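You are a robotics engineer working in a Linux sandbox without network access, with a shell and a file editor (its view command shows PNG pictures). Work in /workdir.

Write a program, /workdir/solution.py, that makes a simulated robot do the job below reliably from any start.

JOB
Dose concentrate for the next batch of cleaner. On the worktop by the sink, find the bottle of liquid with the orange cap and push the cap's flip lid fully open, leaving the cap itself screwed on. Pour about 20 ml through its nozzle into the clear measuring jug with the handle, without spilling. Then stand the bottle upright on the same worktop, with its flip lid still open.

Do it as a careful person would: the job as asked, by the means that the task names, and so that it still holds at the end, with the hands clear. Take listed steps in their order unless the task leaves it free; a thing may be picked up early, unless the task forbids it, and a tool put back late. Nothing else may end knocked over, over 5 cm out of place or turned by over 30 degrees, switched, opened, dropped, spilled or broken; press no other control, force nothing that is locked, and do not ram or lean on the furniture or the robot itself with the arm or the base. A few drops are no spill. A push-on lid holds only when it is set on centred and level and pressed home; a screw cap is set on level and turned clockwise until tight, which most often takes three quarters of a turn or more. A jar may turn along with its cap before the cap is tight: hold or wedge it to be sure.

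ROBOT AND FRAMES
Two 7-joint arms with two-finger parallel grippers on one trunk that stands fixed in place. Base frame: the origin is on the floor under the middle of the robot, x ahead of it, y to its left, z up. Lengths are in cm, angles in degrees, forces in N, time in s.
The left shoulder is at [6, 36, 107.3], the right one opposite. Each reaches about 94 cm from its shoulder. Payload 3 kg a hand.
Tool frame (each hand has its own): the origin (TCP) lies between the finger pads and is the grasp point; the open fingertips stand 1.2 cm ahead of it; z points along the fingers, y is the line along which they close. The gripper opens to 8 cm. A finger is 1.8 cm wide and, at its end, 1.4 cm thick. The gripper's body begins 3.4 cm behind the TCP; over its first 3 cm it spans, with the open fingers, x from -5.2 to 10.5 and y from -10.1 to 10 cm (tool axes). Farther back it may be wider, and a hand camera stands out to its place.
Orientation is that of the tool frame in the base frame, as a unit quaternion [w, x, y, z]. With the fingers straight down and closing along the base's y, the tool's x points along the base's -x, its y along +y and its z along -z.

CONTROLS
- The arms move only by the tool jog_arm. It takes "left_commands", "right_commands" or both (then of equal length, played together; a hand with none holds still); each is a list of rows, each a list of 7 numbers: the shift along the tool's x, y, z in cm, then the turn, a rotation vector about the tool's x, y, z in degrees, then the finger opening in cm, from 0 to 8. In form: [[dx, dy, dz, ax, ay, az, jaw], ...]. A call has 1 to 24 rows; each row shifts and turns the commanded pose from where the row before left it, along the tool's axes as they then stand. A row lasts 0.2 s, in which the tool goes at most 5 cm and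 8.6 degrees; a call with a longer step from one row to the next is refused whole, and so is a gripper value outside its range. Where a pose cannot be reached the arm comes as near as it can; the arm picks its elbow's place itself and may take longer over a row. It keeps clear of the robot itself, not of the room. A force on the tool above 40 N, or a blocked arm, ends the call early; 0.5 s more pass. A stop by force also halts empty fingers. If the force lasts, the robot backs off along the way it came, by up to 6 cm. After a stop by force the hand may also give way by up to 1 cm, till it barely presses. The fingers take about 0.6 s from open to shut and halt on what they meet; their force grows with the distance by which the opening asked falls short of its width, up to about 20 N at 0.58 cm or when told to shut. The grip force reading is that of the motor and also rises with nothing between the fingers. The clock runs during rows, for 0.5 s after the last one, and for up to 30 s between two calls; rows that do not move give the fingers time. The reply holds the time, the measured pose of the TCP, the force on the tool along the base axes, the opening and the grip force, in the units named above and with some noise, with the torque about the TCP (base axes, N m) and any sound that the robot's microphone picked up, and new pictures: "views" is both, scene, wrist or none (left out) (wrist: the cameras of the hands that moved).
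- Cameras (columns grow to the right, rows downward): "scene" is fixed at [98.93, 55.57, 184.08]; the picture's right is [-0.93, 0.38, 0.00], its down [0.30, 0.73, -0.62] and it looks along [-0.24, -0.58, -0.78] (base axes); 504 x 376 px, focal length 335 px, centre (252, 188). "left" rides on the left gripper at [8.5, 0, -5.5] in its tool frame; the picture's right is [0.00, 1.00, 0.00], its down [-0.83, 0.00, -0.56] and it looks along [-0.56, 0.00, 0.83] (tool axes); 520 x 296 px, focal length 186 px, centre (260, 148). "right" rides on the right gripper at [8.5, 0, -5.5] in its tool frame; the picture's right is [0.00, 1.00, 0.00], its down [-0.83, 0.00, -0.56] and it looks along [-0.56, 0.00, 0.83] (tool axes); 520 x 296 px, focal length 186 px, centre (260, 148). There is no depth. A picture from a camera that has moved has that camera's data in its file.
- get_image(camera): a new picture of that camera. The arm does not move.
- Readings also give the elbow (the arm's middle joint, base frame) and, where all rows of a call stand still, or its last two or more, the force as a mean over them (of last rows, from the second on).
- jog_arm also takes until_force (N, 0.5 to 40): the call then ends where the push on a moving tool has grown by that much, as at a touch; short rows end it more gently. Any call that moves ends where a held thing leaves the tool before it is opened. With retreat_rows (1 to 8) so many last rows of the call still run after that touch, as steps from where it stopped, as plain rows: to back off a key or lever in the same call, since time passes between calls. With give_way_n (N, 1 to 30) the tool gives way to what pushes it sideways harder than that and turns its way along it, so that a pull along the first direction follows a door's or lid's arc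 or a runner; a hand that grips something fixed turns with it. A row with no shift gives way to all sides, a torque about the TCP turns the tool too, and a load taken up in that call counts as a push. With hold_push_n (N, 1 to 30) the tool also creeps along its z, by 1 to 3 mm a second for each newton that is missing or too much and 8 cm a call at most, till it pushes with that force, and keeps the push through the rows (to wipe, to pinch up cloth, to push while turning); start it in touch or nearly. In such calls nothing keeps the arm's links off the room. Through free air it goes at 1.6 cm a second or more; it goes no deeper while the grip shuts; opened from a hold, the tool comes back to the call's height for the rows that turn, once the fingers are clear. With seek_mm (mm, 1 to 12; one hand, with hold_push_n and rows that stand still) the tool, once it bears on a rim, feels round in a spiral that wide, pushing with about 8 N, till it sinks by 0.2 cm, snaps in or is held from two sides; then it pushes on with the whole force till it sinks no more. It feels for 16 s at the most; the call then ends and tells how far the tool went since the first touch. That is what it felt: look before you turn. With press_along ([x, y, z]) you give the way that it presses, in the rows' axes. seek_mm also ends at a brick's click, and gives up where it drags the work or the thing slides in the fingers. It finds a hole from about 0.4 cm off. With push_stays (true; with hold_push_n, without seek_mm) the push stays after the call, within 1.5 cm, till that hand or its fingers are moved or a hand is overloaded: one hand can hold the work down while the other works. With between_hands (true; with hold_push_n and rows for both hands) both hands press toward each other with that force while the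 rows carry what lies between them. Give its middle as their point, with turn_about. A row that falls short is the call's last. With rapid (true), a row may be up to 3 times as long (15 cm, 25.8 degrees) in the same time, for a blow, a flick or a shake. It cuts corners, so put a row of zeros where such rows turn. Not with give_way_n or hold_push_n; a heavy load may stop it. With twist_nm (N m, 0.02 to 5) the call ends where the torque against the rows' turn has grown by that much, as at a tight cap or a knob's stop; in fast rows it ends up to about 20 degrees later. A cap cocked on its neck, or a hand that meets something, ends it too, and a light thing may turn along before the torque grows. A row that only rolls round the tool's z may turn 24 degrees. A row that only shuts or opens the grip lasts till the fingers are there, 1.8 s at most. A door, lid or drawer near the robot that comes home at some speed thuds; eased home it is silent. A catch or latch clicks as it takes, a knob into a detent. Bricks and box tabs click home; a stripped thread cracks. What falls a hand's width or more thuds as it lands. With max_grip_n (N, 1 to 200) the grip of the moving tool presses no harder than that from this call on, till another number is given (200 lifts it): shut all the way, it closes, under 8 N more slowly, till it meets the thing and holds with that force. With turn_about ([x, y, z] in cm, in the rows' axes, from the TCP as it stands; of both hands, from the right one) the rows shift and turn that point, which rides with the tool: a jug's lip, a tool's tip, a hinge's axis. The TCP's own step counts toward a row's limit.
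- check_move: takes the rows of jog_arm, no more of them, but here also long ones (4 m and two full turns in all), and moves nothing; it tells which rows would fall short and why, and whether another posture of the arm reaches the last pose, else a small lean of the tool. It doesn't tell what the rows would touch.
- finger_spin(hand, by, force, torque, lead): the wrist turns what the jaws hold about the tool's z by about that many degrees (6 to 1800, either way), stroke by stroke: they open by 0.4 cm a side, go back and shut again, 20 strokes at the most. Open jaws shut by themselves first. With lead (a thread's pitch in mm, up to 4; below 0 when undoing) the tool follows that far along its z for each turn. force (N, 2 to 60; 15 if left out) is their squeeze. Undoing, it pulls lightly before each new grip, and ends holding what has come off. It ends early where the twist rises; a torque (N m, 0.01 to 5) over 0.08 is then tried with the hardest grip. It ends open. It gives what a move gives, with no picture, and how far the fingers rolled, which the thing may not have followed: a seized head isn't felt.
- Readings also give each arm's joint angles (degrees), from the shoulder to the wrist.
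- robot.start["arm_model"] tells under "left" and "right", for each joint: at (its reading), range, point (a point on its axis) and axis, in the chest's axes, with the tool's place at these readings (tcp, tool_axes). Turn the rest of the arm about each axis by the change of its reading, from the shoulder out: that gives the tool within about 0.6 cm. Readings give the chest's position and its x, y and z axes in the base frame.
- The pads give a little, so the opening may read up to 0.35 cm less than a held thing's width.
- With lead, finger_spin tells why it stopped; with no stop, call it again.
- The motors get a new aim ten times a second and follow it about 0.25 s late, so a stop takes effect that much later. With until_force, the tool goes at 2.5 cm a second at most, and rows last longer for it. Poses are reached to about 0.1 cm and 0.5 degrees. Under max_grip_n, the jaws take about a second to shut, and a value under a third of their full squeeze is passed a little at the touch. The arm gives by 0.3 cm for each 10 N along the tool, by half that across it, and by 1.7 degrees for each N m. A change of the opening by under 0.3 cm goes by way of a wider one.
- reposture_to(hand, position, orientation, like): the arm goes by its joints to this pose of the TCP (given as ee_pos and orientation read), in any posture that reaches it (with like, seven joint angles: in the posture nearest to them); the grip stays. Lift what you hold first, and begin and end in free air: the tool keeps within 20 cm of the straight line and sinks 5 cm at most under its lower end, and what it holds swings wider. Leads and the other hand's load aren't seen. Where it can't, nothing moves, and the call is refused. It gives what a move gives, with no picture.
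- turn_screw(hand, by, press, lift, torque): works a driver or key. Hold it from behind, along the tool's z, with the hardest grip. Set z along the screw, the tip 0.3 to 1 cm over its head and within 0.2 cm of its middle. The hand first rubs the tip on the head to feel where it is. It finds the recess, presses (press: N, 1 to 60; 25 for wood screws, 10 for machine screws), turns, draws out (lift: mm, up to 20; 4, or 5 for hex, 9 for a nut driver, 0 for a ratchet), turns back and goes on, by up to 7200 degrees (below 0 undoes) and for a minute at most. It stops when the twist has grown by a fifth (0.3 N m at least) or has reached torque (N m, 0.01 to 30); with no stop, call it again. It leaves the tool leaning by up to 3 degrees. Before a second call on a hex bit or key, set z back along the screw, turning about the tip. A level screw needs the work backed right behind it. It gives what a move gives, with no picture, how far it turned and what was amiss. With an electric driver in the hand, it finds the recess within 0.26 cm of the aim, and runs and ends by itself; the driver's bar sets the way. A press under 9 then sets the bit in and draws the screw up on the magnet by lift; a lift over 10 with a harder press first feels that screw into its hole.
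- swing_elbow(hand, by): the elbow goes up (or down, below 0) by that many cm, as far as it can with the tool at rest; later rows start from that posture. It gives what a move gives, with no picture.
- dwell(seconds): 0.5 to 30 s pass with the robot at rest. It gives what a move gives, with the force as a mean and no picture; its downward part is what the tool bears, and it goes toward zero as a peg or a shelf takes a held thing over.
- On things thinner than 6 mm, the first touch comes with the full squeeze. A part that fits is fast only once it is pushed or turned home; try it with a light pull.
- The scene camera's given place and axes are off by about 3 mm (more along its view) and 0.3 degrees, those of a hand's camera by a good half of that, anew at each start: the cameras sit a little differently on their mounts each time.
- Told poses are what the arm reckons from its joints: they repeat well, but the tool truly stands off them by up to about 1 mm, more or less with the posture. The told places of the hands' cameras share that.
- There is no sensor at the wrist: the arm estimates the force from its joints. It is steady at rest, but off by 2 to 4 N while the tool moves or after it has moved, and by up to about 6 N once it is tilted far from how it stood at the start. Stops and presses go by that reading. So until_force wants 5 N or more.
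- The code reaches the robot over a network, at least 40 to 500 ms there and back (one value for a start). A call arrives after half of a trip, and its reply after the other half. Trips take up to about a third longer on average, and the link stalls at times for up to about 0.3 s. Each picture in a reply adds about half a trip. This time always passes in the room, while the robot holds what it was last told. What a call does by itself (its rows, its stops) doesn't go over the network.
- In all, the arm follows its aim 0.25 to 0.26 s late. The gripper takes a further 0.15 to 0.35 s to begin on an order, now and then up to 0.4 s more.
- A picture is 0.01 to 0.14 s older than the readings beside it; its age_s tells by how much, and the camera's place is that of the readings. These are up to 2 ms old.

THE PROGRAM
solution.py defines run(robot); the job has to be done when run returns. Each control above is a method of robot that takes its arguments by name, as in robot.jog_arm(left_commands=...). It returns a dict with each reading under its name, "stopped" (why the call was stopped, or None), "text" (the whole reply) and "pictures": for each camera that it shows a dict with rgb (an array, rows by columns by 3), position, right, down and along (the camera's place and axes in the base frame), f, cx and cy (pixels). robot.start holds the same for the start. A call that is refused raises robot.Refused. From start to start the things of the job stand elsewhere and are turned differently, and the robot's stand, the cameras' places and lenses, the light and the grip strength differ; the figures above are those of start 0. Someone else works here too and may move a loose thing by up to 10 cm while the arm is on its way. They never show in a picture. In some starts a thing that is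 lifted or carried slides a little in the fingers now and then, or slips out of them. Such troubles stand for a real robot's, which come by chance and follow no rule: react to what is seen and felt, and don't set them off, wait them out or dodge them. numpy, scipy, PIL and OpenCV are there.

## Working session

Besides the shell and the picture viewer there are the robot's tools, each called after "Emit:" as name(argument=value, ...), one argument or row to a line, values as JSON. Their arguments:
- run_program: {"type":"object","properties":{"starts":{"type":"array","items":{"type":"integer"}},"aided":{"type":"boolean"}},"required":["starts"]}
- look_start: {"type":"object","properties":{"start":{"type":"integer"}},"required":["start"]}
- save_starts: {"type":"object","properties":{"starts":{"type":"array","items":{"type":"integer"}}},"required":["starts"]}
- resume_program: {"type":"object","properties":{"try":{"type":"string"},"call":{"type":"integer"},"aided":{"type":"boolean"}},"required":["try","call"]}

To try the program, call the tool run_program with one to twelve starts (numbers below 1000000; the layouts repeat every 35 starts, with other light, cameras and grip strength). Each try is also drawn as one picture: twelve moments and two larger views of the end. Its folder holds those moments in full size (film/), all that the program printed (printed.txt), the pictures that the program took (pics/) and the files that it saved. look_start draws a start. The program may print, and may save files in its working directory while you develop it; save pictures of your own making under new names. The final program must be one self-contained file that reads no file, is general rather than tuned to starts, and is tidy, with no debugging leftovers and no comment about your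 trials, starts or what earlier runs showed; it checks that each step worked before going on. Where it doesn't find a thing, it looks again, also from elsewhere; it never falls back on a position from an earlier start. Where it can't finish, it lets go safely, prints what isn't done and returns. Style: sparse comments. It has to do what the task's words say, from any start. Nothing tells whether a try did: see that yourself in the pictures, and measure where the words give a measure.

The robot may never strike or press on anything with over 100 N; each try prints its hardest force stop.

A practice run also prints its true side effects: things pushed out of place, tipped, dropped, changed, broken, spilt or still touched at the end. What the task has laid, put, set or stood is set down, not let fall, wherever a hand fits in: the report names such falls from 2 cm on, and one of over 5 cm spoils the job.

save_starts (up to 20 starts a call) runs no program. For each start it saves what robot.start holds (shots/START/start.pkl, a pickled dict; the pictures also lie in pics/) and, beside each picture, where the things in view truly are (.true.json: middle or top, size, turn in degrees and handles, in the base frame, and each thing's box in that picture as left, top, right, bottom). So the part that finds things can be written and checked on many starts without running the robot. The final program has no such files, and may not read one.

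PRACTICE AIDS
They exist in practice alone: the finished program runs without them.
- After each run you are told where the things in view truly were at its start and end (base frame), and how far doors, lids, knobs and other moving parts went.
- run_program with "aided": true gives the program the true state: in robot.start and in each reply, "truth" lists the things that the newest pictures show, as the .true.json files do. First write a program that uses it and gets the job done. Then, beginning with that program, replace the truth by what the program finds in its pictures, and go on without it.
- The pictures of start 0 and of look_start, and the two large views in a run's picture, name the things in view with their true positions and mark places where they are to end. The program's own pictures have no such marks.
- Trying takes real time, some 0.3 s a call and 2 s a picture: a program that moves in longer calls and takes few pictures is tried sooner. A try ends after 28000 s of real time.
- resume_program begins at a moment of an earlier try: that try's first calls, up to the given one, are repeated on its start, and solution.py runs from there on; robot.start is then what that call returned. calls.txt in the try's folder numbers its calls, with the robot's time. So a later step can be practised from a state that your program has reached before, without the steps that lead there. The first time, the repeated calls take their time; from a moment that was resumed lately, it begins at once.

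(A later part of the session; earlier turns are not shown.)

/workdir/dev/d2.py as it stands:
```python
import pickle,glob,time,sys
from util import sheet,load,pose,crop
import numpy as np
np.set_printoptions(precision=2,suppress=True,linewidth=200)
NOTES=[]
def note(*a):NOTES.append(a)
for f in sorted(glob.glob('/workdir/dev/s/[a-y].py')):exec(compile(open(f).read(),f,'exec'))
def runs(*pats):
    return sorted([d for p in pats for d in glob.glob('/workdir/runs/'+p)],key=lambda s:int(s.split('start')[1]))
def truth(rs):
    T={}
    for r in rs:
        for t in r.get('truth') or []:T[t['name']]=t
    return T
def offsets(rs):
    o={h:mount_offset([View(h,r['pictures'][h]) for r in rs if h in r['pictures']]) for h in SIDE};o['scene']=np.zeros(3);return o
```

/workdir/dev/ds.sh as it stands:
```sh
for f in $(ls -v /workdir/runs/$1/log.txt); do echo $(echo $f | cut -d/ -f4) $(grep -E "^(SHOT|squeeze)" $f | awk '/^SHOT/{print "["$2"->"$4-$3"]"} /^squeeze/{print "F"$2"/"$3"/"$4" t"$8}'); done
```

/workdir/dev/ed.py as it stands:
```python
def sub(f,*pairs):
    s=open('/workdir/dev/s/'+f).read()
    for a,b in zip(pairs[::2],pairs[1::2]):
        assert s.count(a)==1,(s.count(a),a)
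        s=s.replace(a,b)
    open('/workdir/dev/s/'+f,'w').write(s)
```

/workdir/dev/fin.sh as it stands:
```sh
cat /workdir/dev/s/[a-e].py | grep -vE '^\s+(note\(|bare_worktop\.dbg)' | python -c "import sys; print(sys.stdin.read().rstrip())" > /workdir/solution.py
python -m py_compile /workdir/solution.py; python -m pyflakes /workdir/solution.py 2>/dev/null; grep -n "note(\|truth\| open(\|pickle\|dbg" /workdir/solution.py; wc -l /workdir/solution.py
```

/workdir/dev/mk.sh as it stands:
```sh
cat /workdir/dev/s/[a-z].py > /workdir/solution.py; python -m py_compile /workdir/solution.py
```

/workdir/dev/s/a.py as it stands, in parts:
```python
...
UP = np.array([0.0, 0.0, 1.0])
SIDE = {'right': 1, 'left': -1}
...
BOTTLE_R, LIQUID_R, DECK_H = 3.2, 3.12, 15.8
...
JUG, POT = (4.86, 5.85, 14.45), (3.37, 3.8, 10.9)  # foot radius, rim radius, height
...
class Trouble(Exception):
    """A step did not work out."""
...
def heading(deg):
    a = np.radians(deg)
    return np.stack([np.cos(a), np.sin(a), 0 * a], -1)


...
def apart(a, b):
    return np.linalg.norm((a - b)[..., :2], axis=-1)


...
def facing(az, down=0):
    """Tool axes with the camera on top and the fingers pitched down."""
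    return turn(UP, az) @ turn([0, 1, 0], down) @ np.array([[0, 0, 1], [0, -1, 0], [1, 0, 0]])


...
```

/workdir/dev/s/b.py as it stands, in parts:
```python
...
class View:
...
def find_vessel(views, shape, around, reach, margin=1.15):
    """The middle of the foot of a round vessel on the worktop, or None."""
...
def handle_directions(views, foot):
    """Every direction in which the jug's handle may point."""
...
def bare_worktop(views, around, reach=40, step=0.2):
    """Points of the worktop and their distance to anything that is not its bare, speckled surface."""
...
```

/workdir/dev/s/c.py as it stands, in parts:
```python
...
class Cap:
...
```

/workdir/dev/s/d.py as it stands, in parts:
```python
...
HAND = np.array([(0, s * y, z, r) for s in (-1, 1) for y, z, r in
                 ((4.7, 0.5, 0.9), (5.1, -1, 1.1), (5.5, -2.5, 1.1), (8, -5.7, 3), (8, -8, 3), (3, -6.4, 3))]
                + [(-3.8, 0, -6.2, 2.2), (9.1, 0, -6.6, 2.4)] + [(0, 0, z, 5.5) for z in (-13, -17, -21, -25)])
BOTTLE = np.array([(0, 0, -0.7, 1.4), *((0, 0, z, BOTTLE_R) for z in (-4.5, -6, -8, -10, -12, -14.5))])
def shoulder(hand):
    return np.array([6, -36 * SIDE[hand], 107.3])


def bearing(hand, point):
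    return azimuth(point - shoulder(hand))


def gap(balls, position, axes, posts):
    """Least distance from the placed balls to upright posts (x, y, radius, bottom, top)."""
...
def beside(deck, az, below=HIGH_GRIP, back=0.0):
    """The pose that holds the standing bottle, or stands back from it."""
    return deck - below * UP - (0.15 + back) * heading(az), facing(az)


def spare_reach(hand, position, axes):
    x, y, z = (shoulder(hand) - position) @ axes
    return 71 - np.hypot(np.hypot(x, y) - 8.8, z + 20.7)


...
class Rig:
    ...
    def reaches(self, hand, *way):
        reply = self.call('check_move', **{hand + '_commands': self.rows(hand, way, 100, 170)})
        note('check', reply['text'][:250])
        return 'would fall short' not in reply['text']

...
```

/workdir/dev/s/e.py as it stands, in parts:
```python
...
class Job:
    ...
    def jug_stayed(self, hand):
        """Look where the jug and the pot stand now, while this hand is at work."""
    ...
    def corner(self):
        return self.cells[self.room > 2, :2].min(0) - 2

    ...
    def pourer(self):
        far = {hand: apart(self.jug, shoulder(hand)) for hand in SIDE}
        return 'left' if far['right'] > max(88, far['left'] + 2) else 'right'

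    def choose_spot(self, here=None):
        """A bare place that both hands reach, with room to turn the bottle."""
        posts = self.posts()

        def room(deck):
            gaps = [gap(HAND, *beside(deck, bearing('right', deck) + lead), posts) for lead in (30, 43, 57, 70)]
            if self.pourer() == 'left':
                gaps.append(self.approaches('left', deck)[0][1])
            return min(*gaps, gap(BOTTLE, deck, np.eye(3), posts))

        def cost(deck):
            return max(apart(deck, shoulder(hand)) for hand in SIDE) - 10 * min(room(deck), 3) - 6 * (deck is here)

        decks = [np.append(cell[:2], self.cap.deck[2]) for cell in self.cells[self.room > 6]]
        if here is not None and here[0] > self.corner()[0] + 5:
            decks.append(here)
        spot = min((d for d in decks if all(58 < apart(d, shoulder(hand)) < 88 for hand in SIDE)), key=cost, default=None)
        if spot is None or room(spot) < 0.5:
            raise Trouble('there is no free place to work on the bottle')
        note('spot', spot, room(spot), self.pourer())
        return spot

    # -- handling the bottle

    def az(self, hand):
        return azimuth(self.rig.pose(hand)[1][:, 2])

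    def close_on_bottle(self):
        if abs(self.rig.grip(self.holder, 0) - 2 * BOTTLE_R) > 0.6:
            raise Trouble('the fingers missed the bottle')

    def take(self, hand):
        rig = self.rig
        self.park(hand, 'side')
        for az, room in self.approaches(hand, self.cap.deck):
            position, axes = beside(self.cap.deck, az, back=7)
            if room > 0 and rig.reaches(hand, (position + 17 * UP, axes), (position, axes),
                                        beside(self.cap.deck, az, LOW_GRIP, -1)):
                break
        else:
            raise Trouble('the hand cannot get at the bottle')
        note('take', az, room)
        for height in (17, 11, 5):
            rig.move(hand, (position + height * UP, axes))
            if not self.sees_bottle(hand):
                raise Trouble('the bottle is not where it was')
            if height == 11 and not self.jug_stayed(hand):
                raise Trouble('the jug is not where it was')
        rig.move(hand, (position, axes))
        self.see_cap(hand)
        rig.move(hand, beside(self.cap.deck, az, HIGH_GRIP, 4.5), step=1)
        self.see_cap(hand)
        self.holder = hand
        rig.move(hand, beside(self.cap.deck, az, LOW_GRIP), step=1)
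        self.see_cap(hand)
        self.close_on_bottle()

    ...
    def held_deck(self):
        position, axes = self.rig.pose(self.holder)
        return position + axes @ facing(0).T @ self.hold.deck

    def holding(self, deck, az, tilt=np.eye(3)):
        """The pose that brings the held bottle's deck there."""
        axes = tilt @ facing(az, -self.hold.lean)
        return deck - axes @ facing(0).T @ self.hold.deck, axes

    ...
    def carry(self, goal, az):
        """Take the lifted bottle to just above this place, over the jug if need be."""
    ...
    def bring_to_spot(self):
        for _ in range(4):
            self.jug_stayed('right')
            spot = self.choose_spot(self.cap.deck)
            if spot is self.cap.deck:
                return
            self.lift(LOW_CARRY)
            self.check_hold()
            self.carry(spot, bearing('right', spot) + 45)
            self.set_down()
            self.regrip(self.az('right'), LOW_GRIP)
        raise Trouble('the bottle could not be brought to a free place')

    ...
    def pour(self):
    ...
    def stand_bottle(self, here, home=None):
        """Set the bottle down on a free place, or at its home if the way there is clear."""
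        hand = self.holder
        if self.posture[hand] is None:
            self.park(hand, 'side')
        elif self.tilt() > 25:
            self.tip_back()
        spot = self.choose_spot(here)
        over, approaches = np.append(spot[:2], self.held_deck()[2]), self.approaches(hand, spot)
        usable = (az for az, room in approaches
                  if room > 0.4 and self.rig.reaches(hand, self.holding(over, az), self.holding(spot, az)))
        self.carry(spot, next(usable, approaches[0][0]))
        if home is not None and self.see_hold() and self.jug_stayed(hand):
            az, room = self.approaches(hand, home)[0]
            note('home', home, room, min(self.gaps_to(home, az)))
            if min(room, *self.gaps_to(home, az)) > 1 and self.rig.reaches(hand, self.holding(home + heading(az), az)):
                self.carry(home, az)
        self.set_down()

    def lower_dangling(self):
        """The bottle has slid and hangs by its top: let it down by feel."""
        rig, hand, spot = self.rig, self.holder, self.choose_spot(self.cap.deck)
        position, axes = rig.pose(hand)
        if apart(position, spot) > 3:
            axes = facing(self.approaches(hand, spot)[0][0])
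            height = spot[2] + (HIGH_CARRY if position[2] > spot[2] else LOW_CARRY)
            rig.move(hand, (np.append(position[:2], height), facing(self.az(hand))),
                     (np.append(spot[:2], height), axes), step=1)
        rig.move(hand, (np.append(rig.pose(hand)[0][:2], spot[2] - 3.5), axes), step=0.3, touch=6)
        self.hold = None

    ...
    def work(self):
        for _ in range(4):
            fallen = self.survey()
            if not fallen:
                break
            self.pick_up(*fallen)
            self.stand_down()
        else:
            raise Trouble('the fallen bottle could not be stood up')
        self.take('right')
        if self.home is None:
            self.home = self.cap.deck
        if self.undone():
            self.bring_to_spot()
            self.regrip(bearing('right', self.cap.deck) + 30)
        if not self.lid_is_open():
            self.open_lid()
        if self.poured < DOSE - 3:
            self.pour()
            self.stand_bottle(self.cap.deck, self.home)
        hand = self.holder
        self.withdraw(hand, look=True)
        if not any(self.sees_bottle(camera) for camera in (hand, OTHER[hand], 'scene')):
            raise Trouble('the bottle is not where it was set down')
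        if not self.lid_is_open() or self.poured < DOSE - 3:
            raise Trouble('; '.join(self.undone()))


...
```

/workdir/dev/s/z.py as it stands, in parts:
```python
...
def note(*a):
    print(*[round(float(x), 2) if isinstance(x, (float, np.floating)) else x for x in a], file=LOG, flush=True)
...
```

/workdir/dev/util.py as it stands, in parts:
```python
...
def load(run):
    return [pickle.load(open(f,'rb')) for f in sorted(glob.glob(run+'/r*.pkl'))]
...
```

Emit:
run_program(
  starts=[25,26,27,28,29],
)

```text
start 25: the program ran to its end; ended at 397 s after 241 calls; force stops 0; side effects: none; picture: runs/043_start25/film.png
truly, at the start (base frame, cm): flip lid of the concentrate bottle middle [78.3, -4.3, 107.3], turned to -0.0 degrees (shut 0.0, open 150.0); concentrate bottle middle [78.3, -4.3, 98.8], turned 18.0 degrees; measuring jug middle [91.9, 25.0, 98.2], turned -176.0 degrees; right sink unit worktop top [90.8, -4.2, 91.0], turned -90.0 degrees; orange cap middle [78.3, -4.3, 106.3], turned 18.0 degrees; batch pad middle [77.0, -21.0, 91.4], turned -90.0 degrees
truly, at the end (base frame, cm): flip lid of the concentrate bottle middle [79.8, -2.0, 107.0], turned to 150.0 degrees (shut 0.0, open 150.0); concentrate bottle middle [78.3, -4.2, 98.8], turned -34.0 degrees; measuring jug middle [91.9, 25.0, 98.2], turned -176.0 degrees; right sink unit worktop top [90.8, -4.2, 91.0], turned -90.0 degrees; orange cap middle [78.3, -4.2, 106.3], turned -34.0 degrees; batch pad middle [77.0, -21.0, 91.4], turned -90.0 degrees
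truly, parts that move: flip lid of the concentrate bottle turns from 0 (shut) to 150 (open) degrees: -0 at the start, -0 to 150 on the way, 150 at the end; flip lid of the empty stock bottle turns from 0 (shut) to 150 (open) degrees: -0 at the start, -0 to -0 on the way, -0 at the end; top right sink unit drawer slides from 0 (shut) to 475 (open) mm: 0 at the start, 0 to 0 on the way, 0 at the end; second right sink unit drawer slides from 0 (shut) to 475 (open) mm: 0 at the start, 0 to 0 on the way, 0 at the end; tap spout turns from 0 (shut) to 60 (open) degrees: 0 at the start, 0 to 0 on the way, 0 at the end; tap lever turns from 0 (shut) to 40 (open) degrees: 0 at the start, 0 to 0 on the way, 0 at the end
Done: 19.6 ml poured, and the bottle stands with its lid at 150 degrees.

start 26: the program ran to its end; ended at 361 s after 245 calls; force stops 0; side effects: none; picture: runs/043_start26/film.png
truly, at the start (base frame, cm): flip lid of the concentrate bottle middle [86.9, -8.9, 107.3], turned to -0.0 degrees (shut 0.0, open 150.0); concentrate bottle middle [86.9, -8.9, 98.8], turned 59.0 degrees; measuring jug middle [89.9, 5.1, 98.2], turned -17.0 degrees; right sink unit worktop top [95.8, -9.2, 91.0], turned -90.0 degrees; orange cap middle [86.9, -8.9, 106.3], turned 59.0 degrees
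truly, at the end (base frame, cm): flip lid of the concentrate bottle middle [73.9, -1.5, 107.0], turned to 150.0 degrees (shut 0.0, open 150.0); concentrate bottle middle [73.4, -4.1, 98.8], turned -11.0 degrees; measuring jug middle [89.9, 5.1, 98.2], turned -17.0 degrees; right sink unit worktop top [95.8, -9.2, 91.0], turned -90.0 degrees; orange cap middle [73.4, -4.1, 106.3], turned -11.0 degrees; batch pad middle [82.0, -26.0, 91.4], turned -90.0 degrees
truly, parts that move: flip lid of the concentrate bottle turns from 0 (shut) to 150 (open) degrees: -0 at the start, -0 to 150 on the way, 150 at the end; flip lid of the empty stock bottle turns from 0 (shut) to 150 (open) degrees: -0 at the start, -0 to -0 on the way, -0 at the end; top right sink unit drawer slides from 0 (shut) to 475 (open) mm: 0 at the start, 0 to 0 on the way, 0 at the end; second right sink unit drawer slides from 0 (shut) to 475 (open) mm: 0 at the start, 0 to 0 on the way, 0 at the end; tap spout turns from 0 (shut) to 60 (open) degrees: 0 at the start, 0 to 0 on the way, 0 at the end; tap lever turns from 0 (shut) to 40 (open) degrees: 0 at the start, 0 to 0 on the way, 0 at the end
Done: 20.9 ml poured, and the bottle stands with its lid at 150 degrees.

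start 27: the program ran to its end; ended at 415 s after 239 calls; force stops 0; side effects: none; picture: runs/043_start27/film.png
truly, at the start (base frame, cm): flip lid of the concentrate bottle middle [86.3, -15.4, 107.3], turned to -0.0 degrees (shut 0.0, open 150.0); concentrate bottle middle [86.3, -15.4, 98.8], turned 77.0 degrees; measuring jug middle [84.6, 16.9, 98.2], turned 112.0 degrees; right sink unit worktop top [90.8, -9.2, 91.0], turned -90.0 degrees
truly, at the end (base frame, cm): flip lid of the concentrate bottle middle [69.4, 0.6, 107.0], turned to 150.0 degrees (shut 0.0, open 150.0); concentrate bottle middle [68.0, -1.6, 98.8], turned -34.0 degrees; measuring jug middle [84.6, 16.9, 98.2], turned 112.0 degrees; right sink unit worktop top [90.8, -9.2, 91.0], turned -90.0 degrees; orange cap middle [68.0, -1.6, 106.3], turned -34.0 degrees; batch pad middle [77.0, -26.0, 91.4], turned -90.0 degrees
truly, parts that move: flip lid of the concentrate bottle turns from 0 (shut) to 150 (open) degrees: -0 at the start, -0 to 150 on the way, 150 at the end; flip lid of the empty stock bottle turns from 0 (shut) to 150 (open) degrees: -0 at the start, -0 to -0 on the way, -0 at the end; top right sink unit drawer slides from 0 (shut) to 475 (open) mm: 0 at the start, 0 to 0 on the way, 0 at the end; second right sink unit drawer slides from 0 (shut) to 475 (open) mm: 0 at the start, 0 to 0 on the way, 0 at the end; tap spout turns from 0 (shut) to 60 (open) degrees: 0 at the start, 0 to 0 on the way, 0 at the end; tap lever turns from 0 (shut) to 40 (open) degrees: 0 at the start, 0 to 0 on the way, 0 at the end
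Done: 20.9 ml poured, and the bottle stands with its lid at 150 degrees.

start 28: the program ran to its end; ended at 354 s after 256 calls; force stops 0; side effects: concentrate bottle is still touched; picture: runs/043_start28/film.png
truly, at the start (base frame, cm): flip lid of the concentrate bottle middle [85.9, -7.2, 107.3], turned to -0.0 degrees (shut 0.0, open 150.0); concentrate bottle middle [85.9, -7.2, 98.8], turned -95.0 degrees; measuring jug middle [67.3, -3.2, 98.2], turned -63.0 degrees; right sink unit worktop top [90.8, -9.2, 91.0], turned -90.0 degrees
truly, at the end (base frame, cm): flip lid of the concentrate bottle middle [71.9, -10.8, 126.6], turned to 150.0 degrees (shut 0.0, open 150.0); concentrate bottle middle [71.1, -8.3, 118.3], turned -159.0 degrees; measuring jug middle [70.7, -7.3, 98.2], turned -65.0 degrees; right sink unit worktop top [90.8, -9.2, 91.0], turned -90.0 degrees; orange cap middle [71.0, -8.3, 125.8], turned -159.0 degrees; stirring paddle middle [96.0, -8.2, 100.1], turned 0.0 degrees; batch pad middle [77.0, -26.0, 91.4], turned -90.0 degrees; steel pot middle [96.0, -6.2, 96.5], turned 0.0 degrees; ink pad middle [98.0, -30.0, 91.8], turned -90.0 degrees; flip lid of the empty stock bottle middle [112.0, -4.2, 107.3], turned to -0.0 degrees (shut 0.0, open 150.0); top right sink unit drawer middle [84.5, -12.8, 77.8], slid to 0.0 (shut 0.0, open 47.5); white cap middle [112.0, -4.2, 106.3], turned -70.0 degrees
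truly, parts that move: flip lid of the concentrate bottle turns from 0 (shut) to 150 (open) degrees: -0 at the start, -0 to 150 on the way, 150 at the end; flip lid of the empty stock bottle turns from 0 (shut) to 150 (open) degrees: -0 at the start, -0 to -0 on the way, -0 at the end; top right sink unit drawer slides from 0 (shut) to 475 (open) mm: 0 at the start, 0 to 0 on the way, 0 at the end; second right sink unit drawer slides from 0 (shut) to 475 (open) mm: 0 at the start, 0 to 0 on the way, 0 at the end
Trouble: there is no free place to work on the bottle.
Trouble: there is no free place to work on the bottle.
Trouble: there is no free place to work on the bottle.
Trouble: there is no free place to work on the bottle.
Trouble: there is no free place to work on the bottle.
Not done: the bottle was not seen standing open at the end; the hands are not clear.

start 29: the program ran to its end; ended at 401 s after 254 calls; force stops 0; side effects: none; picture: runs/043_start29/film.png
truly, at the start (base frame, cm): flip lid of the concentrate bottle middle [79.1, -7.9, 107.3], turned to -0.0 degrees (shut 0.0, open 150.0); concentrate bottle middle [79.1, -7.9, 98.8], turned -90.0 degrees; measuring jug middle [80.6, 23.0, 98.2], turned 33.0 degrees; right sink unit worktop top [90.8, -4.2, 91.0], turned -90.0 degrees; orange cap middle [79.1, -7.9, 106.3], turned -90.0 degrees
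truly, at the end (base frame, cm): flip lid of the concentrate bottle middle [67.4, 1.4, 107.0], turned to 150.0 degrees (shut 0.0, open 150.0); concentrate bottle middle [65.7, -0.5, 98.8], turned -42.0 degrees; measuring jug middle [80.6, 23.0, 98.2], turned 33.0 degrees; right sink unit worktop top [90.8, -4.2, 91.0], turned -90.0 degrees; orange cap middle [65.7, -0.5, 106.3], turned -42.0 degrees; batch pad middle [77.0, -21.0, 91.4], turned -90.0 degrees
truly, parts that move: flip lid of the concentrate bottle turns from 0 (shut) to 150 (open) degrees: -0 at the start, -0 to 150 on the way, 150 at the end; flip lid of the empty stock bottle turns from 0 (shut) to 150 (open) degrees: -0 at the start, -0 to -0 on the way, -0 at the end; top right sink unit drawer slides from 0 (shut) to 475 (open) mm: 0 at the start, 0 to 0 on the way, 0 at the end; second right sink unit drawer slides from 0 (shut) to 475 (open) mm: 0 at the start, 0 to 0 on the way, 0 at the end; tap spout turns from 0 (shut) to 60 (open) degrees: 0 at the start, 0 to 0 on the way, 0 at the end; tap lever turns from 0 (shut) to 40 (open) degrees: 0 at the start, 0 to 0 on the way, 0 at the end
Done: 19.6 ml poured, and the bottle stands with its lid at 149 degrees.
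```

View /workdir/runs/043_start28/film.png

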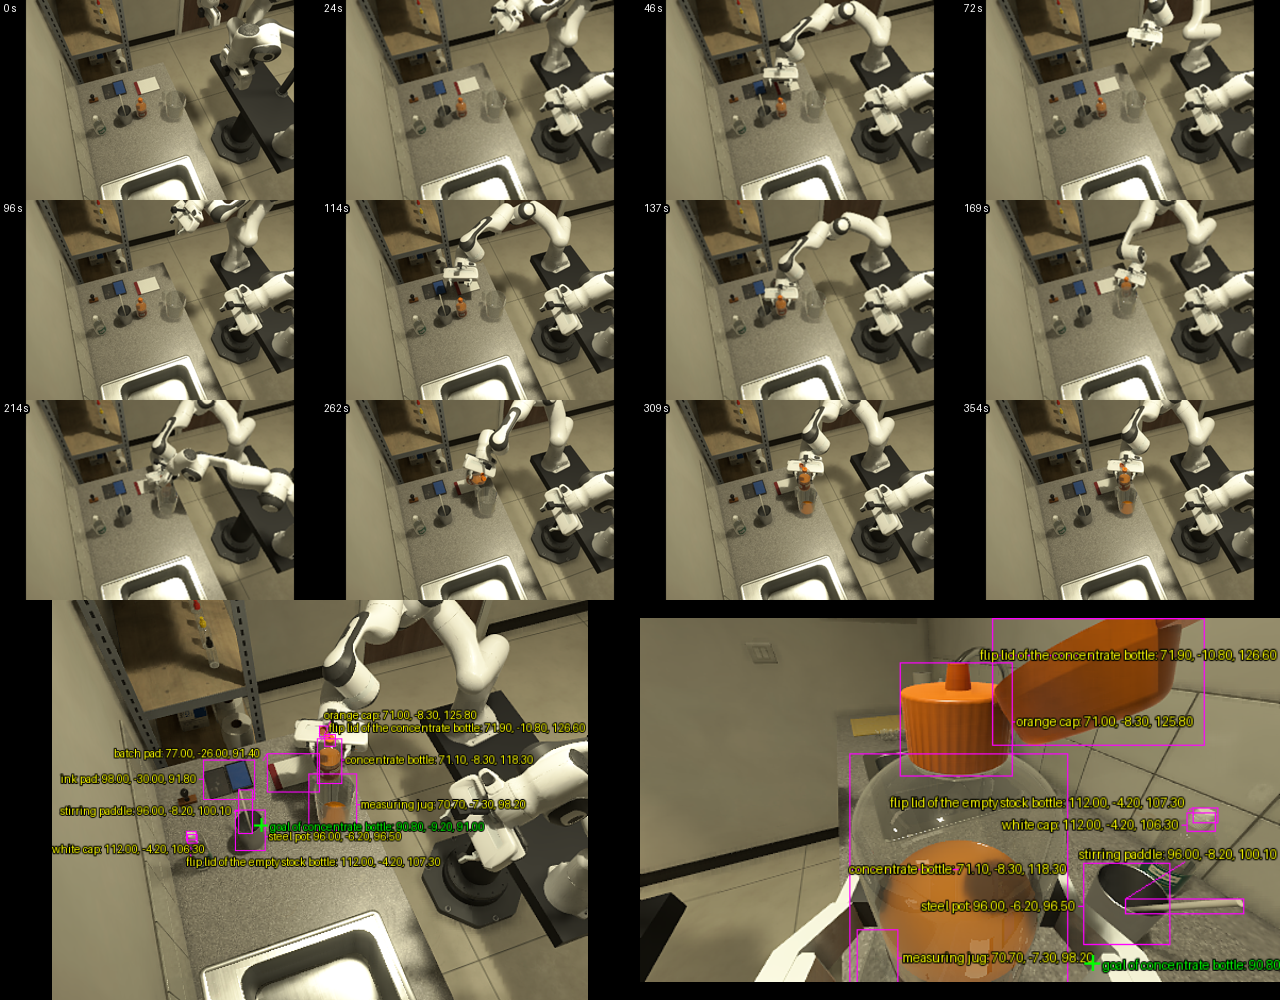

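```bash
cd /workdir/dev; python - <<'EOF'
s=open('s/e.py').read()
a=s.index("    def choose_spot(self"); b=s.index("    # -- handling the bottle")
new='''    def places(self, here):
        """Bare places for the bottle, best first, with the room that the hands have there to work on it."""
        posts, places = self.posts(), []
        decks = [(np.append(cell[:2], self.cap.deck[2]), bare) for cell, bare in zip(self.cells, self.room) if bare > 4.4]
        if here is not None and here[0] > self.corner()[0] + 3.8:
            decks.append((here, here[0] - self.corner()[0] + 1))
        for deck, bare in decks:
            near, far = sorted(apart(deck, shoulder(hand)) for hand in SIDE)
            if near < 56 or far > 98:
                continue
            gaps = [gap(HAND, *beside(deck, bearing('right', deck) + lead), posts) for lead in (30, 43, 57, 70)]
            if self.pourer() == 'left':
                gaps.append(self.approaches('left', deck)[0][1])
            room = min(*gaps, gap(BOTTLE, deck, np.eye(3), posts), 89 - far)
            cost = far - 10 * min(room, 3) - 10 * min(bare, 6) - 10 * min(near, 58) - 6 * (deck is here)
            places.append((cost, deck, room))
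        return [place[1:] for place in sorted(places, key=lambda place: place[0])]

    def work_spot(self):
        for deck, room in self.places(self.cap.deck):
            if room > 0.5:
                note('spot', deck, room, self.pourer())
                return deck
        raise Trouble('there is no free place to work on the bottle')

    def resting_place(self, here):
        """Where the held bottle can be let down, and the hand's direction there."""
        hand, posts, height = self.holder, self.posts(), self.held_deck()[2]
        for deck, _ in self.places(here):
            descent = np.linspace(np.append(deck[:2], height), deck, 7)
            if gap(BOTTLE, descent, np.eye(3), posts).min() < 0.5:
                continue
            for az, room in self.approaches(hand, deck)[:3]:
                positions, axes = self.holding(descent, az)
                if min(room, *gap(HAND, positions, axes, posts)) > 0.5 and \\
                        self.rig.reaches(hand, (positions[0], axes), (positions[-1], axes)):
                    note('spot', deck, room, az)
                    return deck, az
        raise Trouble('there is no free place to set the bottle down')

'''
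open('s/e.py','w').write(s[:a]+new+s[b:])
EOF
cat > e1.py <<'EOF'
from ed import sub
sub('e.py', "            spot = self.choose_spot(self.cap.deck)\n", "            spot = self.work_spot()\n",
"""        spot = self.choose_spot(here)
        over, approaches = np.append(spot[:2], self.held_deck()[2]), self.approaches(hand, spot)
        usable = (az for az, room in approaches
                  if room > 0.4 and self.rig.reaches(hand, self.holding(over, az), self.holding(spot, az)))
        self.carry(spot, next(usable, approaches[0][0]))
""", """        self.jug_stayed(hand)
        self.carry(*self.resting_place(here))
""",
"""        rig, hand, spot = self.rig, self.holder, self.choose_spot(self.cap.deck)
""", """        rig, hand, (spot, az) = self.rig, self.holder, self.resting_place(self.cap.deck)
""", "axes = facing(self.approaches(hand, spot)[0][0])", "axes = facing(az)")
EOF
python e1.py; sh mk.sh; grep -n choose_spot s/*.py; sed -n '/    def stand_bottle/,/    def stand_down/p' s/e.py
```

```text
    def stand_bottle(self, here, home=None):
        """Set the bottle down on a free place, or at its home if the way there is clear."""
        hand = self.holder
        if self.posture[hand] is None:
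            self.park(hand, 'side')
        elif self.tilt() > 25:
            self.tip_back()
        self.jug_stayed(hand)
        self.carry(*self.resting_place(here))
        if home is not None and self.see_hold() and self.jug_stayed(hand):
            az, room = self.approaches(hand, home)[0]
            note('home', home, room, min(self.gaps_to(home, az)))
            if min(room, *self.gaps_to(home, az)) > 1 and self.rig.reaches(hand, self.holding(home + heading(az), az)):
                self.carry(home, az)
        self.set_down()

    def lower_dangling(self):
        """The bottle has slid and hangs by its top: let it down by feel."""
        rig, hand, (spot, az) = self.rig, self.holder, self.resting_place(self.cap.deck)
        position, axes = rig.pose(hand)
        if apart(position, spot) > 3:
            axes = facing(az)
            height = spot[2] + (HIGH_CARRY if position[2] > spot[2] else LOW_CARRY)
            rig.move(hand, (np.append(position[:2], height), facing(self.az(hand))),
                     (np.append(spot[:2], height), axes), step=1)
        rig.move(hand, (np.append(rig.pose(hand)[0][:2], spot[2] - 3.5), axes), step=0.3, touch=6)
        self.hold = None

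    def stand_down(self):
```

```bash
cd /workdir/dev; cat > e1.py <<'EOF'
from ed import sub
sub('e.py', """        self.jug_stayed(hand)
        self.carry(*self""", "        self.carry(*self",
"""            self.pour()
""", """            self.pour()
            self.jug_stayed(self.holder)
""")
EOF
python e1.py; sh mk.sh
```

```text
(no output)
```

Emit:
run_program(
  starts=[28,63,98],
  aided=true,
)

```text
start 28: the program ran to its end; ended at 443 s after 297 calls; force stops 0; side effects: none; picture: runs/044_start28/film.png
truly, at the start (base frame, cm): flip lid of the concentrate bottle middle [85.9, -7.2, 107.3], turned to -0.0 degrees (shut 0.0, open 150.0); concentrate bottle middle [85.9, -7.2, 98.8], turned -95.0 degrees; measuring jug middle [67.3, -3.2, 98.2], turned -63.0 degrees; right sink unit worktop top [90.8, -9.2, 91.0], turned -90.0 degrees
truly, at the end (base frame, cm): flip lid of the concentrate bottle middle [67.5, -18.8, 107.0], turned to 150.0 degrees (shut 0.0, open 150.0); concentrate bottle middle [66.9, -16.2, 98.8], turned -167.0 degrees; measuring jug middle [71.8, 5.1, 98.2], turned -63.0 degrees; right sink unit worktop top [90.8, -9.2, 91.0], turned -90.0 degrees; orange cap middle [66.9, -16.2, 106.3], turned -167.0 degrees; batch pad middle [77.0, -26.0, 91.4], turned -90.0 degrees
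truly, parts that move: flip lid of the concentrate bottle turns from 0 (shut) to 150 (open) degrees: -0 at the start, -0 to 150 on the way, 150 at the end; flip lid of the empty stock bottle turns from 0 (shut) to 150 (open) degrees: -0 at the start, -0 to -0 on the way, -0 at the end; top right sink unit drawer slides from 0 (shut) to 475 (open) mm: 0 at the start, 0 to 0 on the way, 0 at the end; second right sink unit drawer slides from 0 (shut) to 475 (open) mm: 0 at the start, 0 to 0 on the way, 0 at the end
Trouble: stopped in row 8 (right hand): the held thing left the tool; the commanded pose is now the measured one.
Done: 18.0 ml poured, and the bottle stands with its lid at 150 degrees.

start 63: the program ran to its end; ended at 278 s after 179 calls; force stops 0; side effects: none; picture: runs/044_start63/film.png
truly, at the start (base frame, cm): flip lid of the concentrate bottle middle [85.9, -7.2, 107.3], turned to -0.0 degrees (shut 0.0, open 150.0); concentrate bottle middle [85.9, -7.2, 98.8], turned -95.0 degrees; measuring jug middle [67.3, -3.2, 98.2], turned -63.0 degrees; right sink unit worktop top [90.8, -9.2, 91.0], turned -90.0 degrees; orange cap middle [85.9, -7.2, 106.3], turned -95.0 degrees; batch pad middle [77.0, -26.0, 91.4], turned -90.0 degrees
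truly, at the end (base frame, cm): flip lid of the concentrate bottle middle [67.5, -21.8, 107.0], turned to 150.0 degrees (shut 0.0, open 150.0); concentrate bottle middle [66.9, -19.2, 98.8], turned -168.0 degrees; measuring jug middle [67.3, -3.2, 98.2], turned -63.0 degrees; right sink unit worktop top [90.8, -9.2, 91.0], turned -90.0 degrees; orange cap middle [66.9, -19.2, 106.3], turned -168.0 degrees; batch pad middle [77.0, -26.0, 91.4], turned -90.0 degrees
truly, parts that move: flip lid of the concentrate bottle turns from 0 (shut) to 150 (open) degrees: -0 at the start, -0 to 150 on the way, 150 at the end; flip lid of the empty stock bottle turns from 0 (shut) to 150 (open) degrees: -0 at the start, -0 to -0 on the way, -0 at the end; top right sink unit drawer slides from 0 (shut) to 475 (open) mm: 0 at the start, 0 to 0 on the way, 0 at the end; second right sink unit drawer slides from 0 (shut) to 475 (open) mm: 0 at the start, 0 to 0 on the way, 0 at the end
Done: 19.7 ml poured, and the bottle stands with its lid at 150 degrees.

start 98: the program ran to its end; ended at 280 s after 178 calls; force stops 0; side effects: none; picture: runs/044_start98/film.png
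truly, at the start (base frame, cm): flip lid of the concentrate bottle middle [85.9, -7.2, 107.3], turned to -0.0 degrees (shut 0.0, open 150.0); concentrate bottle middle [85.9, -7.2, 98.8], turned -95.0 degrees; measuring jug middle [67.3, -3.2, 98.2], turned -63.0 degrees; right sink unit worktop top [90.8, -9.2, 91.0], turned -90.0 degrees
truly, at the end (base frame, cm): flip lid of the concentrate bottle middle [67.2, -19.7, 107.0], turned to 150.0 degrees (shut 0.0, open 150.0); concentrate bottle middle [66.0, -17.3, 98.8], turned -153.0 degrees; measuring jug middle [67.3, -3.2, 98.2], turned -63.0 degrees; right sink unit worktop top [90.8, -9.2, 91.0], turned -90.0 degrees; orange cap middle [66.0, -17.3, 106.3], turned -153.0 degrees; batch pad middle [77.0, -26.0, 91.4], turned -90.0 degrees
truly, parts that move: flip lid of the concentrate bottle turns from 0 (shut) to 150 (open) degrees: -0 at the start, -0 to 150 on the way, 150 at the end; flip lid of the empty stock bottle turns from 0 (shut) to 150 (open) degrees: -0 at the start, -0 to -0 on the way, -0 at the end; top right sink unit drawer slides from 0 (shut) to 475 (open) mm: 0 at the start, 0 to 0 on the way, 0 at the end; second right sink unit drawer slides from 0 (shut) to 475 (open) mm: 0 at the start, 0 to 0 on the way, 0 at the end
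Done: 20.3 ml poured, and the bottle stands with its lid at 150 degrees.
```

```bash
cd /workdir/dev; sh ds.sh '044*'; grep -h "^spot\|^home" ../runs/044*/log.txt | tr '\n' ';' | cut -c1-900; echo; cat > t26.py <<'EOF'
import os; os.environ['OMP_NUM_THREADS']=os.environ['OPENBLAS_NUM_THREADS']='1'
from d2 import *
from multiprocessing import Pool
cv2.setNumThreads(0)
class FakeRig:
    def reaches(s,hand,*way): return all(spare_reach(hand,*p)>1 for p in way)
def one(d):
    rs=[pickle.load(open(f,'rb')) for f in sorted(glob.glob(d+'/r0[01]*.pkl'))][:9]
    T=truth(rs); views=[View(h,p,r['offset'][h]) for r in rs[2:] for h,p in r['pictures'].items()]
    deck=np.array(T['orange cap']['centre'])+0.5*UP
    j=Job.__new__(Job); j.rig=FakeRig()
    j.cells,j.room=bare_worktop(views,deck-DECK_H*UP); j.top=j.cells[0,2]
    jug,j.pot=(find_vessel(views,s,j.cells[j.room>0].mean(0),36) for s in (JUG,POT)); j.handle=handle_directions(views,jug)
    j.cap=Cap(deck,None,0); j.hold=Cap(np.array([.15,0,7.9]),None,150); j.held_deck=lambda: deck+19*UP
    rng=np.random.default_rng(0); out=[];n=0;t=time.time()
    while n<9:
        j.jug=jug+(n>0)*rng.uniform(5,10)*heading(rng.uniform(0,360))
        if n and (j.jug[0]<j.corner()[0]+7 or apart(j.jug,deck)<11 or j.jug[1]<j.corner()[1]+22): continue
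        n+=1; j.holder=j.pourer(); bad=''
        if j.approaches('right',deck)[0][1]<=0: bad+='T'
        for k,f in (('W',j.work_spot),('R',lambda:j.resting_place(None))):
            try:f()
            except Trouble: bad+=k
        if bad: out.append((bad,j.jug[:2].round().tolist()))
    return d.split('/')[-1],jug[:2].round(),round((time.time()-t)/18,1),out
if __name__=='__main__':
    for x in Pool().map(one,runs('037*','044_start[69]*','035_start[15]','035_start14')): print(*x)
EOF
timeout 560 python t26.py
```

```text
044_start28 F37.5/23.9/39.9 t8.09 s
044_start63 F42.9/26.2/43.0 t6.91 s F42.6/26.6/43.2 t2.98 s
044_start98 F35.2/21.6/34.6 t18.0 s F34.4/21.2/34.5 t4.75 s
spot [ 65.99 -17.31 106.69] 3.88 right;spot [ 66.7  -16.45 106.71] 2.78 right;spot [ 66.7  -16.34 106.6 ] 2.69 right;spot [ 66.87 -16.58 106.68] 13.78 57.7;home [ 86.    -7.35 106.69] 1.75 -0.12;spot [ 66.98 -17.27 106.72] 3.37 right;spot [ 66.94 -17.3  106.73] 3.41 right;spot [ 67.   -17.29 106.74] 6.04 57.05;home [ 85.89  -7.19 106.72] 1.07 -1.57;spot [ 65.94 -17.24 106.82] 3.8 right;spot [ 66.01 -17.27 106.77] 3.79 right;spot [ 65.96 -17.28 106.85] 6.55 57.34;home [ 85.87  -7.18 106.82] 0.86 -2.18;

035_start1 [75. 11.] 0.6 []
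035_start5 [77. -1.] 0.2 []
035_start14 [67.  0.] 0.2 []
037_start16 [81. -0.] 0.4 []
037_start17 [68. -5.] 0.2 []
037_start18 [86.  9.] 0.6 []
037_start19 [78. 18.] 0.9 []
037_start35 [90.  1.] 0.5 []
037_start38 [67. -2.] 0.1 [('T', [69.0, -7.0])]
037_start39 [86. -1.] 0.3 []
037_start41 [64.  6.] 0.2 [('T', [71.0, 1.0])]
037_start43 [88. 10.] 0.9 []
037_start44 [90. 18.] 1.5 []
037_start46 [67. -6.] 0.2 [('T', [69.0, -11.0])]
037_start48 [91. 12.] 1.0 []
044_start63 [67. -2.] 0.2 [('T', [72.0, -1.0]), ('T', [74.0, -7.0]), ('T', [74.0, -5.0]), ('T', [76.0, -2.0]), ('T', [76.0, -0.0]), ('T', [72.0, -7.0])]
044_start98 [66. -2.] 0.2 [('T', [72.0, -1.0]), ('T', [74.0, -7.0]), ('T', [74.0, -5.0]), ('T', [76.0, -2.0]), ('T', [76.0, 0.0]), ('T', [72.0, -7.0])]
```

```bash
cd /workdir/dev; sh fin.sh; cp ../solution.py final_v3.py; md5sum ../solution.py
```

```text
1193 /workdir/solution.py
8b5a01c3569091fde6f7d7afc39b4a63  ../solution.py
```

Emit:
run_program(
  starts=[30,31,32,33,34],
)

```text
start 30: the program ran to its end; ended at 347 s after 213 calls; force stops 0; side effects: none; picture: runs/045_start30/film.png
truly, at the start (base frame, cm): flip lid of the concentrate bottle middle [83.4, -8.3, 107.3], turned to -0.0 degrees (shut 0.0, open 150.0); concentrate bottle middle [83.4, -8.3, 98.8], turned -160.0 degrees; measuring jug middle [86.1, 14.4, 98.2], turned 28.0 degrees; right sink unit worktop top [90.8, -9.2, 91.0], turned -90.0 degrees; orange cap middle [83.4, -8.3, 106.3], turned -160.0 degrees
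truly, at the end (base frame, cm): flip lid of the concentrate bottle middle [68.9, 1.9, 107.0], turned to 150.0 degrees (shut 0.0, open 150.0); concentrate bottle middle [67.2, -0.1, 98.8], turned -40.0 degrees; measuring jug middle [86.1, 14.4, 98.2], turned 28.0 degrees; right sink unit worktop top [90.8, -9.2, 91.0], turned -90.0 degrees; orange cap middle [67.2, -0.1, 106.3], turned -40.0 degrees; batch pad middle [77.0, -26.0, 91.4], turned -90.0 degrees
truly, parts that move: flip lid of the concentrate bottle turns from 0 (shut) to 150 (open) degrees: -0 at the start, -0 to 150 on the way, 150 at the end; flip lid of the empty stock bottle turns from 0 (shut) to 150 (open) degrees: -0 at the start, -0 to -0 on the way, -0 at the end; top right sink unit drawer slides from 0 (shut) to 475 (open) mm: 0 at the start, 0 to 0 on the way, 0 at the end; second right sink unit drawer slides from 0 (shut) to 475 (open) mm: 0 at the start, 0 to 0 on the way, 0 at the end; tap spout turns from 0 (shut) to 60 (open) degrees: 0 at the start, 0 to 0 on the way, 0 at the end; tap lever turns from 0 (shut) to 40 (open) degrees: 0 at the start, 0 to 0 on the way, 0 at the end
Done: 19.8 ml poured, and the bottle stands with its lid at 150 degrees.

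start 31: the program ran to its end; ended at 284 s after 184 calls; force stops 0; side effects: none; picture: runs/045_start31/film.png
truly, at the start (base frame, cm): flip lid of the concentrate bottle middle [86.1, -18.6, 107.3], turned to -0.0 degrees (shut 0.0, open 150.0); concentrate bottle middle [86.1, -18.6, 98.8], turned 100.0 degrees; measuring jug middle [74.9, 2.3, 98.2], turned -68.0 degrees; right sink unit worktop top [90.8, -14.2, 91.0], turned -90.0 degrees
truly, at the end (base frame, cm): flip lid of the concentrate bottle middle [68.1, -10.0, 107.0], turned to 150.0 degrees (shut 0.0, open 150.0); concentrate bottle middle [67.1, -7.6, 98.8], turned -158.0 degrees; measuring jug middle [74.9, 2.3, 98.2], turned -68.0 degrees; right sink unit worktop top [90.8, -14.2, 91.0], turned -90.0 degrees; orange cap middle [67.1, -7.6, 106.3], turned -158.0 degrees; batch pad middle [77.0, -31.0, 91.4], turned -90.0 degrees
truly, parts that move: flip lid of the concentrate bottle turns from 0 (shut) to 150 (open) degrees: -0 at the start, -0 to 150 on the way, 150 at the end; flip lid of the empty stock bottle turns from 0 (shut) to 150 (open) degrees: -0 at the start, -0 to -0 on the way, -0 at the end; top right sink unit drawer slides from 0 (shut) to 475 (open) mm: 0 at the start, 0 to 0 on the way, 0 at the end; second right sink unit drawer slides from 0 (shut) to 475 (open) mm: 0 at the start, 0 to 0 on the way, 0 at the end
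Done: 20.7 ml poured, and the bottle stands with its lid at 150 degrees.

start 32: the program ran to its end; ended at 251 s after 169 calls; force stops 0; side effects: none; picture: runs/045_start32/film.png
truly, at the start (base frame, cm): flip lid of the concentrate bottle middle [73.6, -15.5, 107.3], turned to -0.0 degrees (shut 0.0, open 150.0); concentrate bottle middle [73.6, -15.5, 98.8], turned -141.0 degrees; measuring jug middle [72.3, 3.0, 98.2], turned -119.0 degrees; right sink unit worktop top [85.8, -14.2, 91.0], turned -90.0 degrees; orange cap middle [73.6, -15.5, 106.3], turned -141.0 degrees
truly, at the end (base frame, cm): flip lid of the concentrate bottle middle [73.4, -17.7, 107.0], turned to 150.0 degrees (shut 0.0, open 150.0); concentrate bottle middle [72.9, -15.1, 98.8], turned -169.0 degrees; measuring jug middle [72.3, 3.0, 98.2], turned -119.0 degrees; right sink unit worktop top [85.8, -14.2, 91.0], turned -90.0 degrees; orange cap middle [72.9, -15.1, 106.3], turned -169.0 degrees; batch pad middle [72.0, -31.0, 91.4], turned -90.0 degrees
truly, parts that move: flip lid of the concentrate bottle turns from 0 (shut) to 150 (open) degrees: -0 at the start, -0 to 150 on the way, 150 at the end; flip lid of the empty stock bottle turns from 0 (shut) to 150 (open) degrees: -0 at the start, -0 to -0 on the way, -0 at the end
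Done: 20.0 ml poured, and the bottle stands with its lid at 150 degrees.

start 33: the program ran to its end; ended at 323 s after 207 calls; force stops 0; side effects: none; picture: runs/045_start33/film.png
truly, at the start (base frame, cm): flip lid of the concentrate bottle middle [79.5, -9.7, 107.3], turned to -0.0 degrees (shut 0.0, open 150.0); concentrate bottle middle [79.5, -9.7, 98.8], turned -135.0 degrees; measuring jug middle [80.2, 12.3, 98.2], turned -90.0 degrees; right sink unit worktop top [90.8, -9.2, 91.0], turned -90.0 degrees; orange cap middle [79.5, -9.7, 106.3], turned -135.0 degrees; batch pad middle [77.0, -26.0, 91.4], turned -90.0 degrees
truly, at the end (base frame, cm): flip lid of the concentrate bottle middle [68.0, 3.5, 107.0], turned to 150.0 degrees (shut 0.0, open 150.0); concentrate bottle middle [67.6, 0.9, 98.8], turned -11.0 degrees; measuring jug middle [80.2, 12.3, 98.2], turned -90.0 degrees; right sink unit worktop top [90.8, -9.2, 91.0], turned -90.0 degrees; orange cap middle [67.6, 0.9, 106.3], turned -11.0 degrees; batch pad middle [77.0, -26.0, 91.4], turned -90.0 degrees
truly, parts that move: flip lid of the concentrate bottle turns from 0 (shut) to 150 (open) degrees: -0 at the start, -0 to 150 on the way, 150 at the end; flip lid of the empty stock bottle turns from 0 (shut) to 150 (open) degrees: -0 at the start, -0 to -0 on the way, -0 at the end; top right sink unit drawer slides from 0 (shut) to 475 (open) mm: 0 at the start, 0 to 0 on the way, 0 at the end; second right sink unit drawer slides from 0 (shut) to 475 (open) mm: 0 at the start, 0 to 0 on the way, 0 at the end; tap spout turns from 0 (shut) to 60 (open) degrees: 0 at the start, 0 to 0 on the way, 0 at the end; tap lever turns from 0 (shut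) to 40 (open) degrees: 0 at the start, 0 to 0 on the way, 0 at the end
Done: 22.9 ml poured, and the bottle stands with its lid at 150 degrees.

start 34: the program ran to its end; ended at 305 s after 194 calls; force stops 0; side effects: none; picture: runs/045_start34/film.png
truly, at the start (base frame, cm): flip lid of the concentrate bottle middle [75.9, -10.7, 107.3], turned to -0.0 degrees (shut 0.0, open 150.0); concentrate bottle middle [75.9, -10.7, 98.8], turned 87.0 degrees; measuring jug middle [72.0, 18.4, 98.2], turned -19.0 degrees; right sink unit worktop top [85.8, -4.2, 91.0], turned -90.0 degrees; orange cap middle [75.9, -10.7, 106.3], turned 87.0 degrees
truly, at the end (base frame, cm): flip lid of the concentrate bottle middle [76.9, -13.0, 107.0], turned to 150.0 degrees (shut 0.0, open 150.0); concentrate bottle middle [75.9, -10.6, 98.8], turned -157.0 degrees; measuring jug middle [72.0, 18.4, 98.2], turned -18.0 degrees; right sink unit worktop top [85.8, -4.2, 91.0], turned -90.0 degrees; orange cap middle [75.9, -10.6, 106.3], turned -157.0 degrees; batch pad middle [72.0, -21.0, 91.4], turned -90.0 degrees
truly, parts that move: flip lid of the concentrate bottle turns from 0 (shut) to 150 (open) degrees: -0 at the start, -0 to 150 on the way, 150 at the end; flip lid of the empty stock bottle turns from 0 (shut) to 150 (open) degrees: -0 at the start, -0 to -0 on the way, -0 at the end
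Done: 19.6 ml poured, and the bottle stands with its lid at 150 degrees.
```

```bash
cd /workdir/dev; awk '$1>=140' ../runs/045_start33/calls.txt | awk '{printf "%s:%s%s ",$1,$2,substr($4,1,1)}'; echo; ls ../runs/045_start33/pics | tail -4; cat ../runs/045_start33/pics/$(ls ../runs/045_start33/pics | grep json | tail -1) | cut -c1-400; sed -n '/def load/,/^def /p' util.py
```

```text
140:213.0g 141:216.0j 142:216.2g 143:219.7j 144:219.8g 145:221.0g 146:221.2g 147:222.7j 148:224.8d 149:226.1j 150:230.3d 151:232.2j 152:234.3d 153:234.4g 154:238.2j 155:238.5g 156:242.2j 157:242.3g 158:244.3j 159:247.0j 160:247.1g 161:252.4d 162:252.6g 163:254.2g 164:254.4g 165:257.5j 166:257.7g 167:258.5g 168:258.7g 169:261.6j 170:261.7g 171:265.4j 172:265.5g 173:266.5g 174:266.7g 175:268.1j 176:270.3d 177:271.6j 178:273.7j 179:275.9d 180:276.0g 181:279.8j 182:279.9g 183:283.5j 184:283.7g 185:285.7j 186:288.5j 187:288.7g 188:294.1d 189:294.3g 190:296.2g 191:296.4g 192:298.1c 193:301.7j 194:301.9g 195:305.8j 196:305.9g 197:306.8g 198:307.0g 199:307.5g 200:312.6j 201:312.7g 202:315.5j 203:318.1j 204:318.3g 205:321.2j 206:323.1j 207:323.2g 
233_left.json
233_left.png
237_left.json
237_left.png
{"position": [53.25, 25.88, 132.95], "right": [-0.8157, -0.5784, -0.0028], "down": [-0.3676, 0.5221, -0.7696], "along": [0.4466, -0.6268, -0.6385], "f": 186.4, "cx": 260.0, "cy": 148.0, "age_s": 0.105}
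def load(run):
    return [pickle.load(open(f,'rb')) for f in sorted(glob.glob(run+'/r*.pkl'))]
from scipy.spatial.transform import Rotation as Rot
def pose(r,h):
```

```bash
cd /workdir; cat > solution.py <<'EOF'
def run(robot):
    def press(n):
        return robot.jog_arm(left_commands=[[0] * 7] * 3, max_grip_n=n)['left_grip_force']
    firm = press(200)
    for d in (3, 5, 7, 9, 12, 15):
        a = press(firm - d); b = robot.dwell(seconds=1.5)['left_grip_force']; c = press(200)
        print(firm, d, a, b, c)
        firm = robot.dwell(seconds=1.0)['left_grip_force']
EOF
```

```text
(no output)
```

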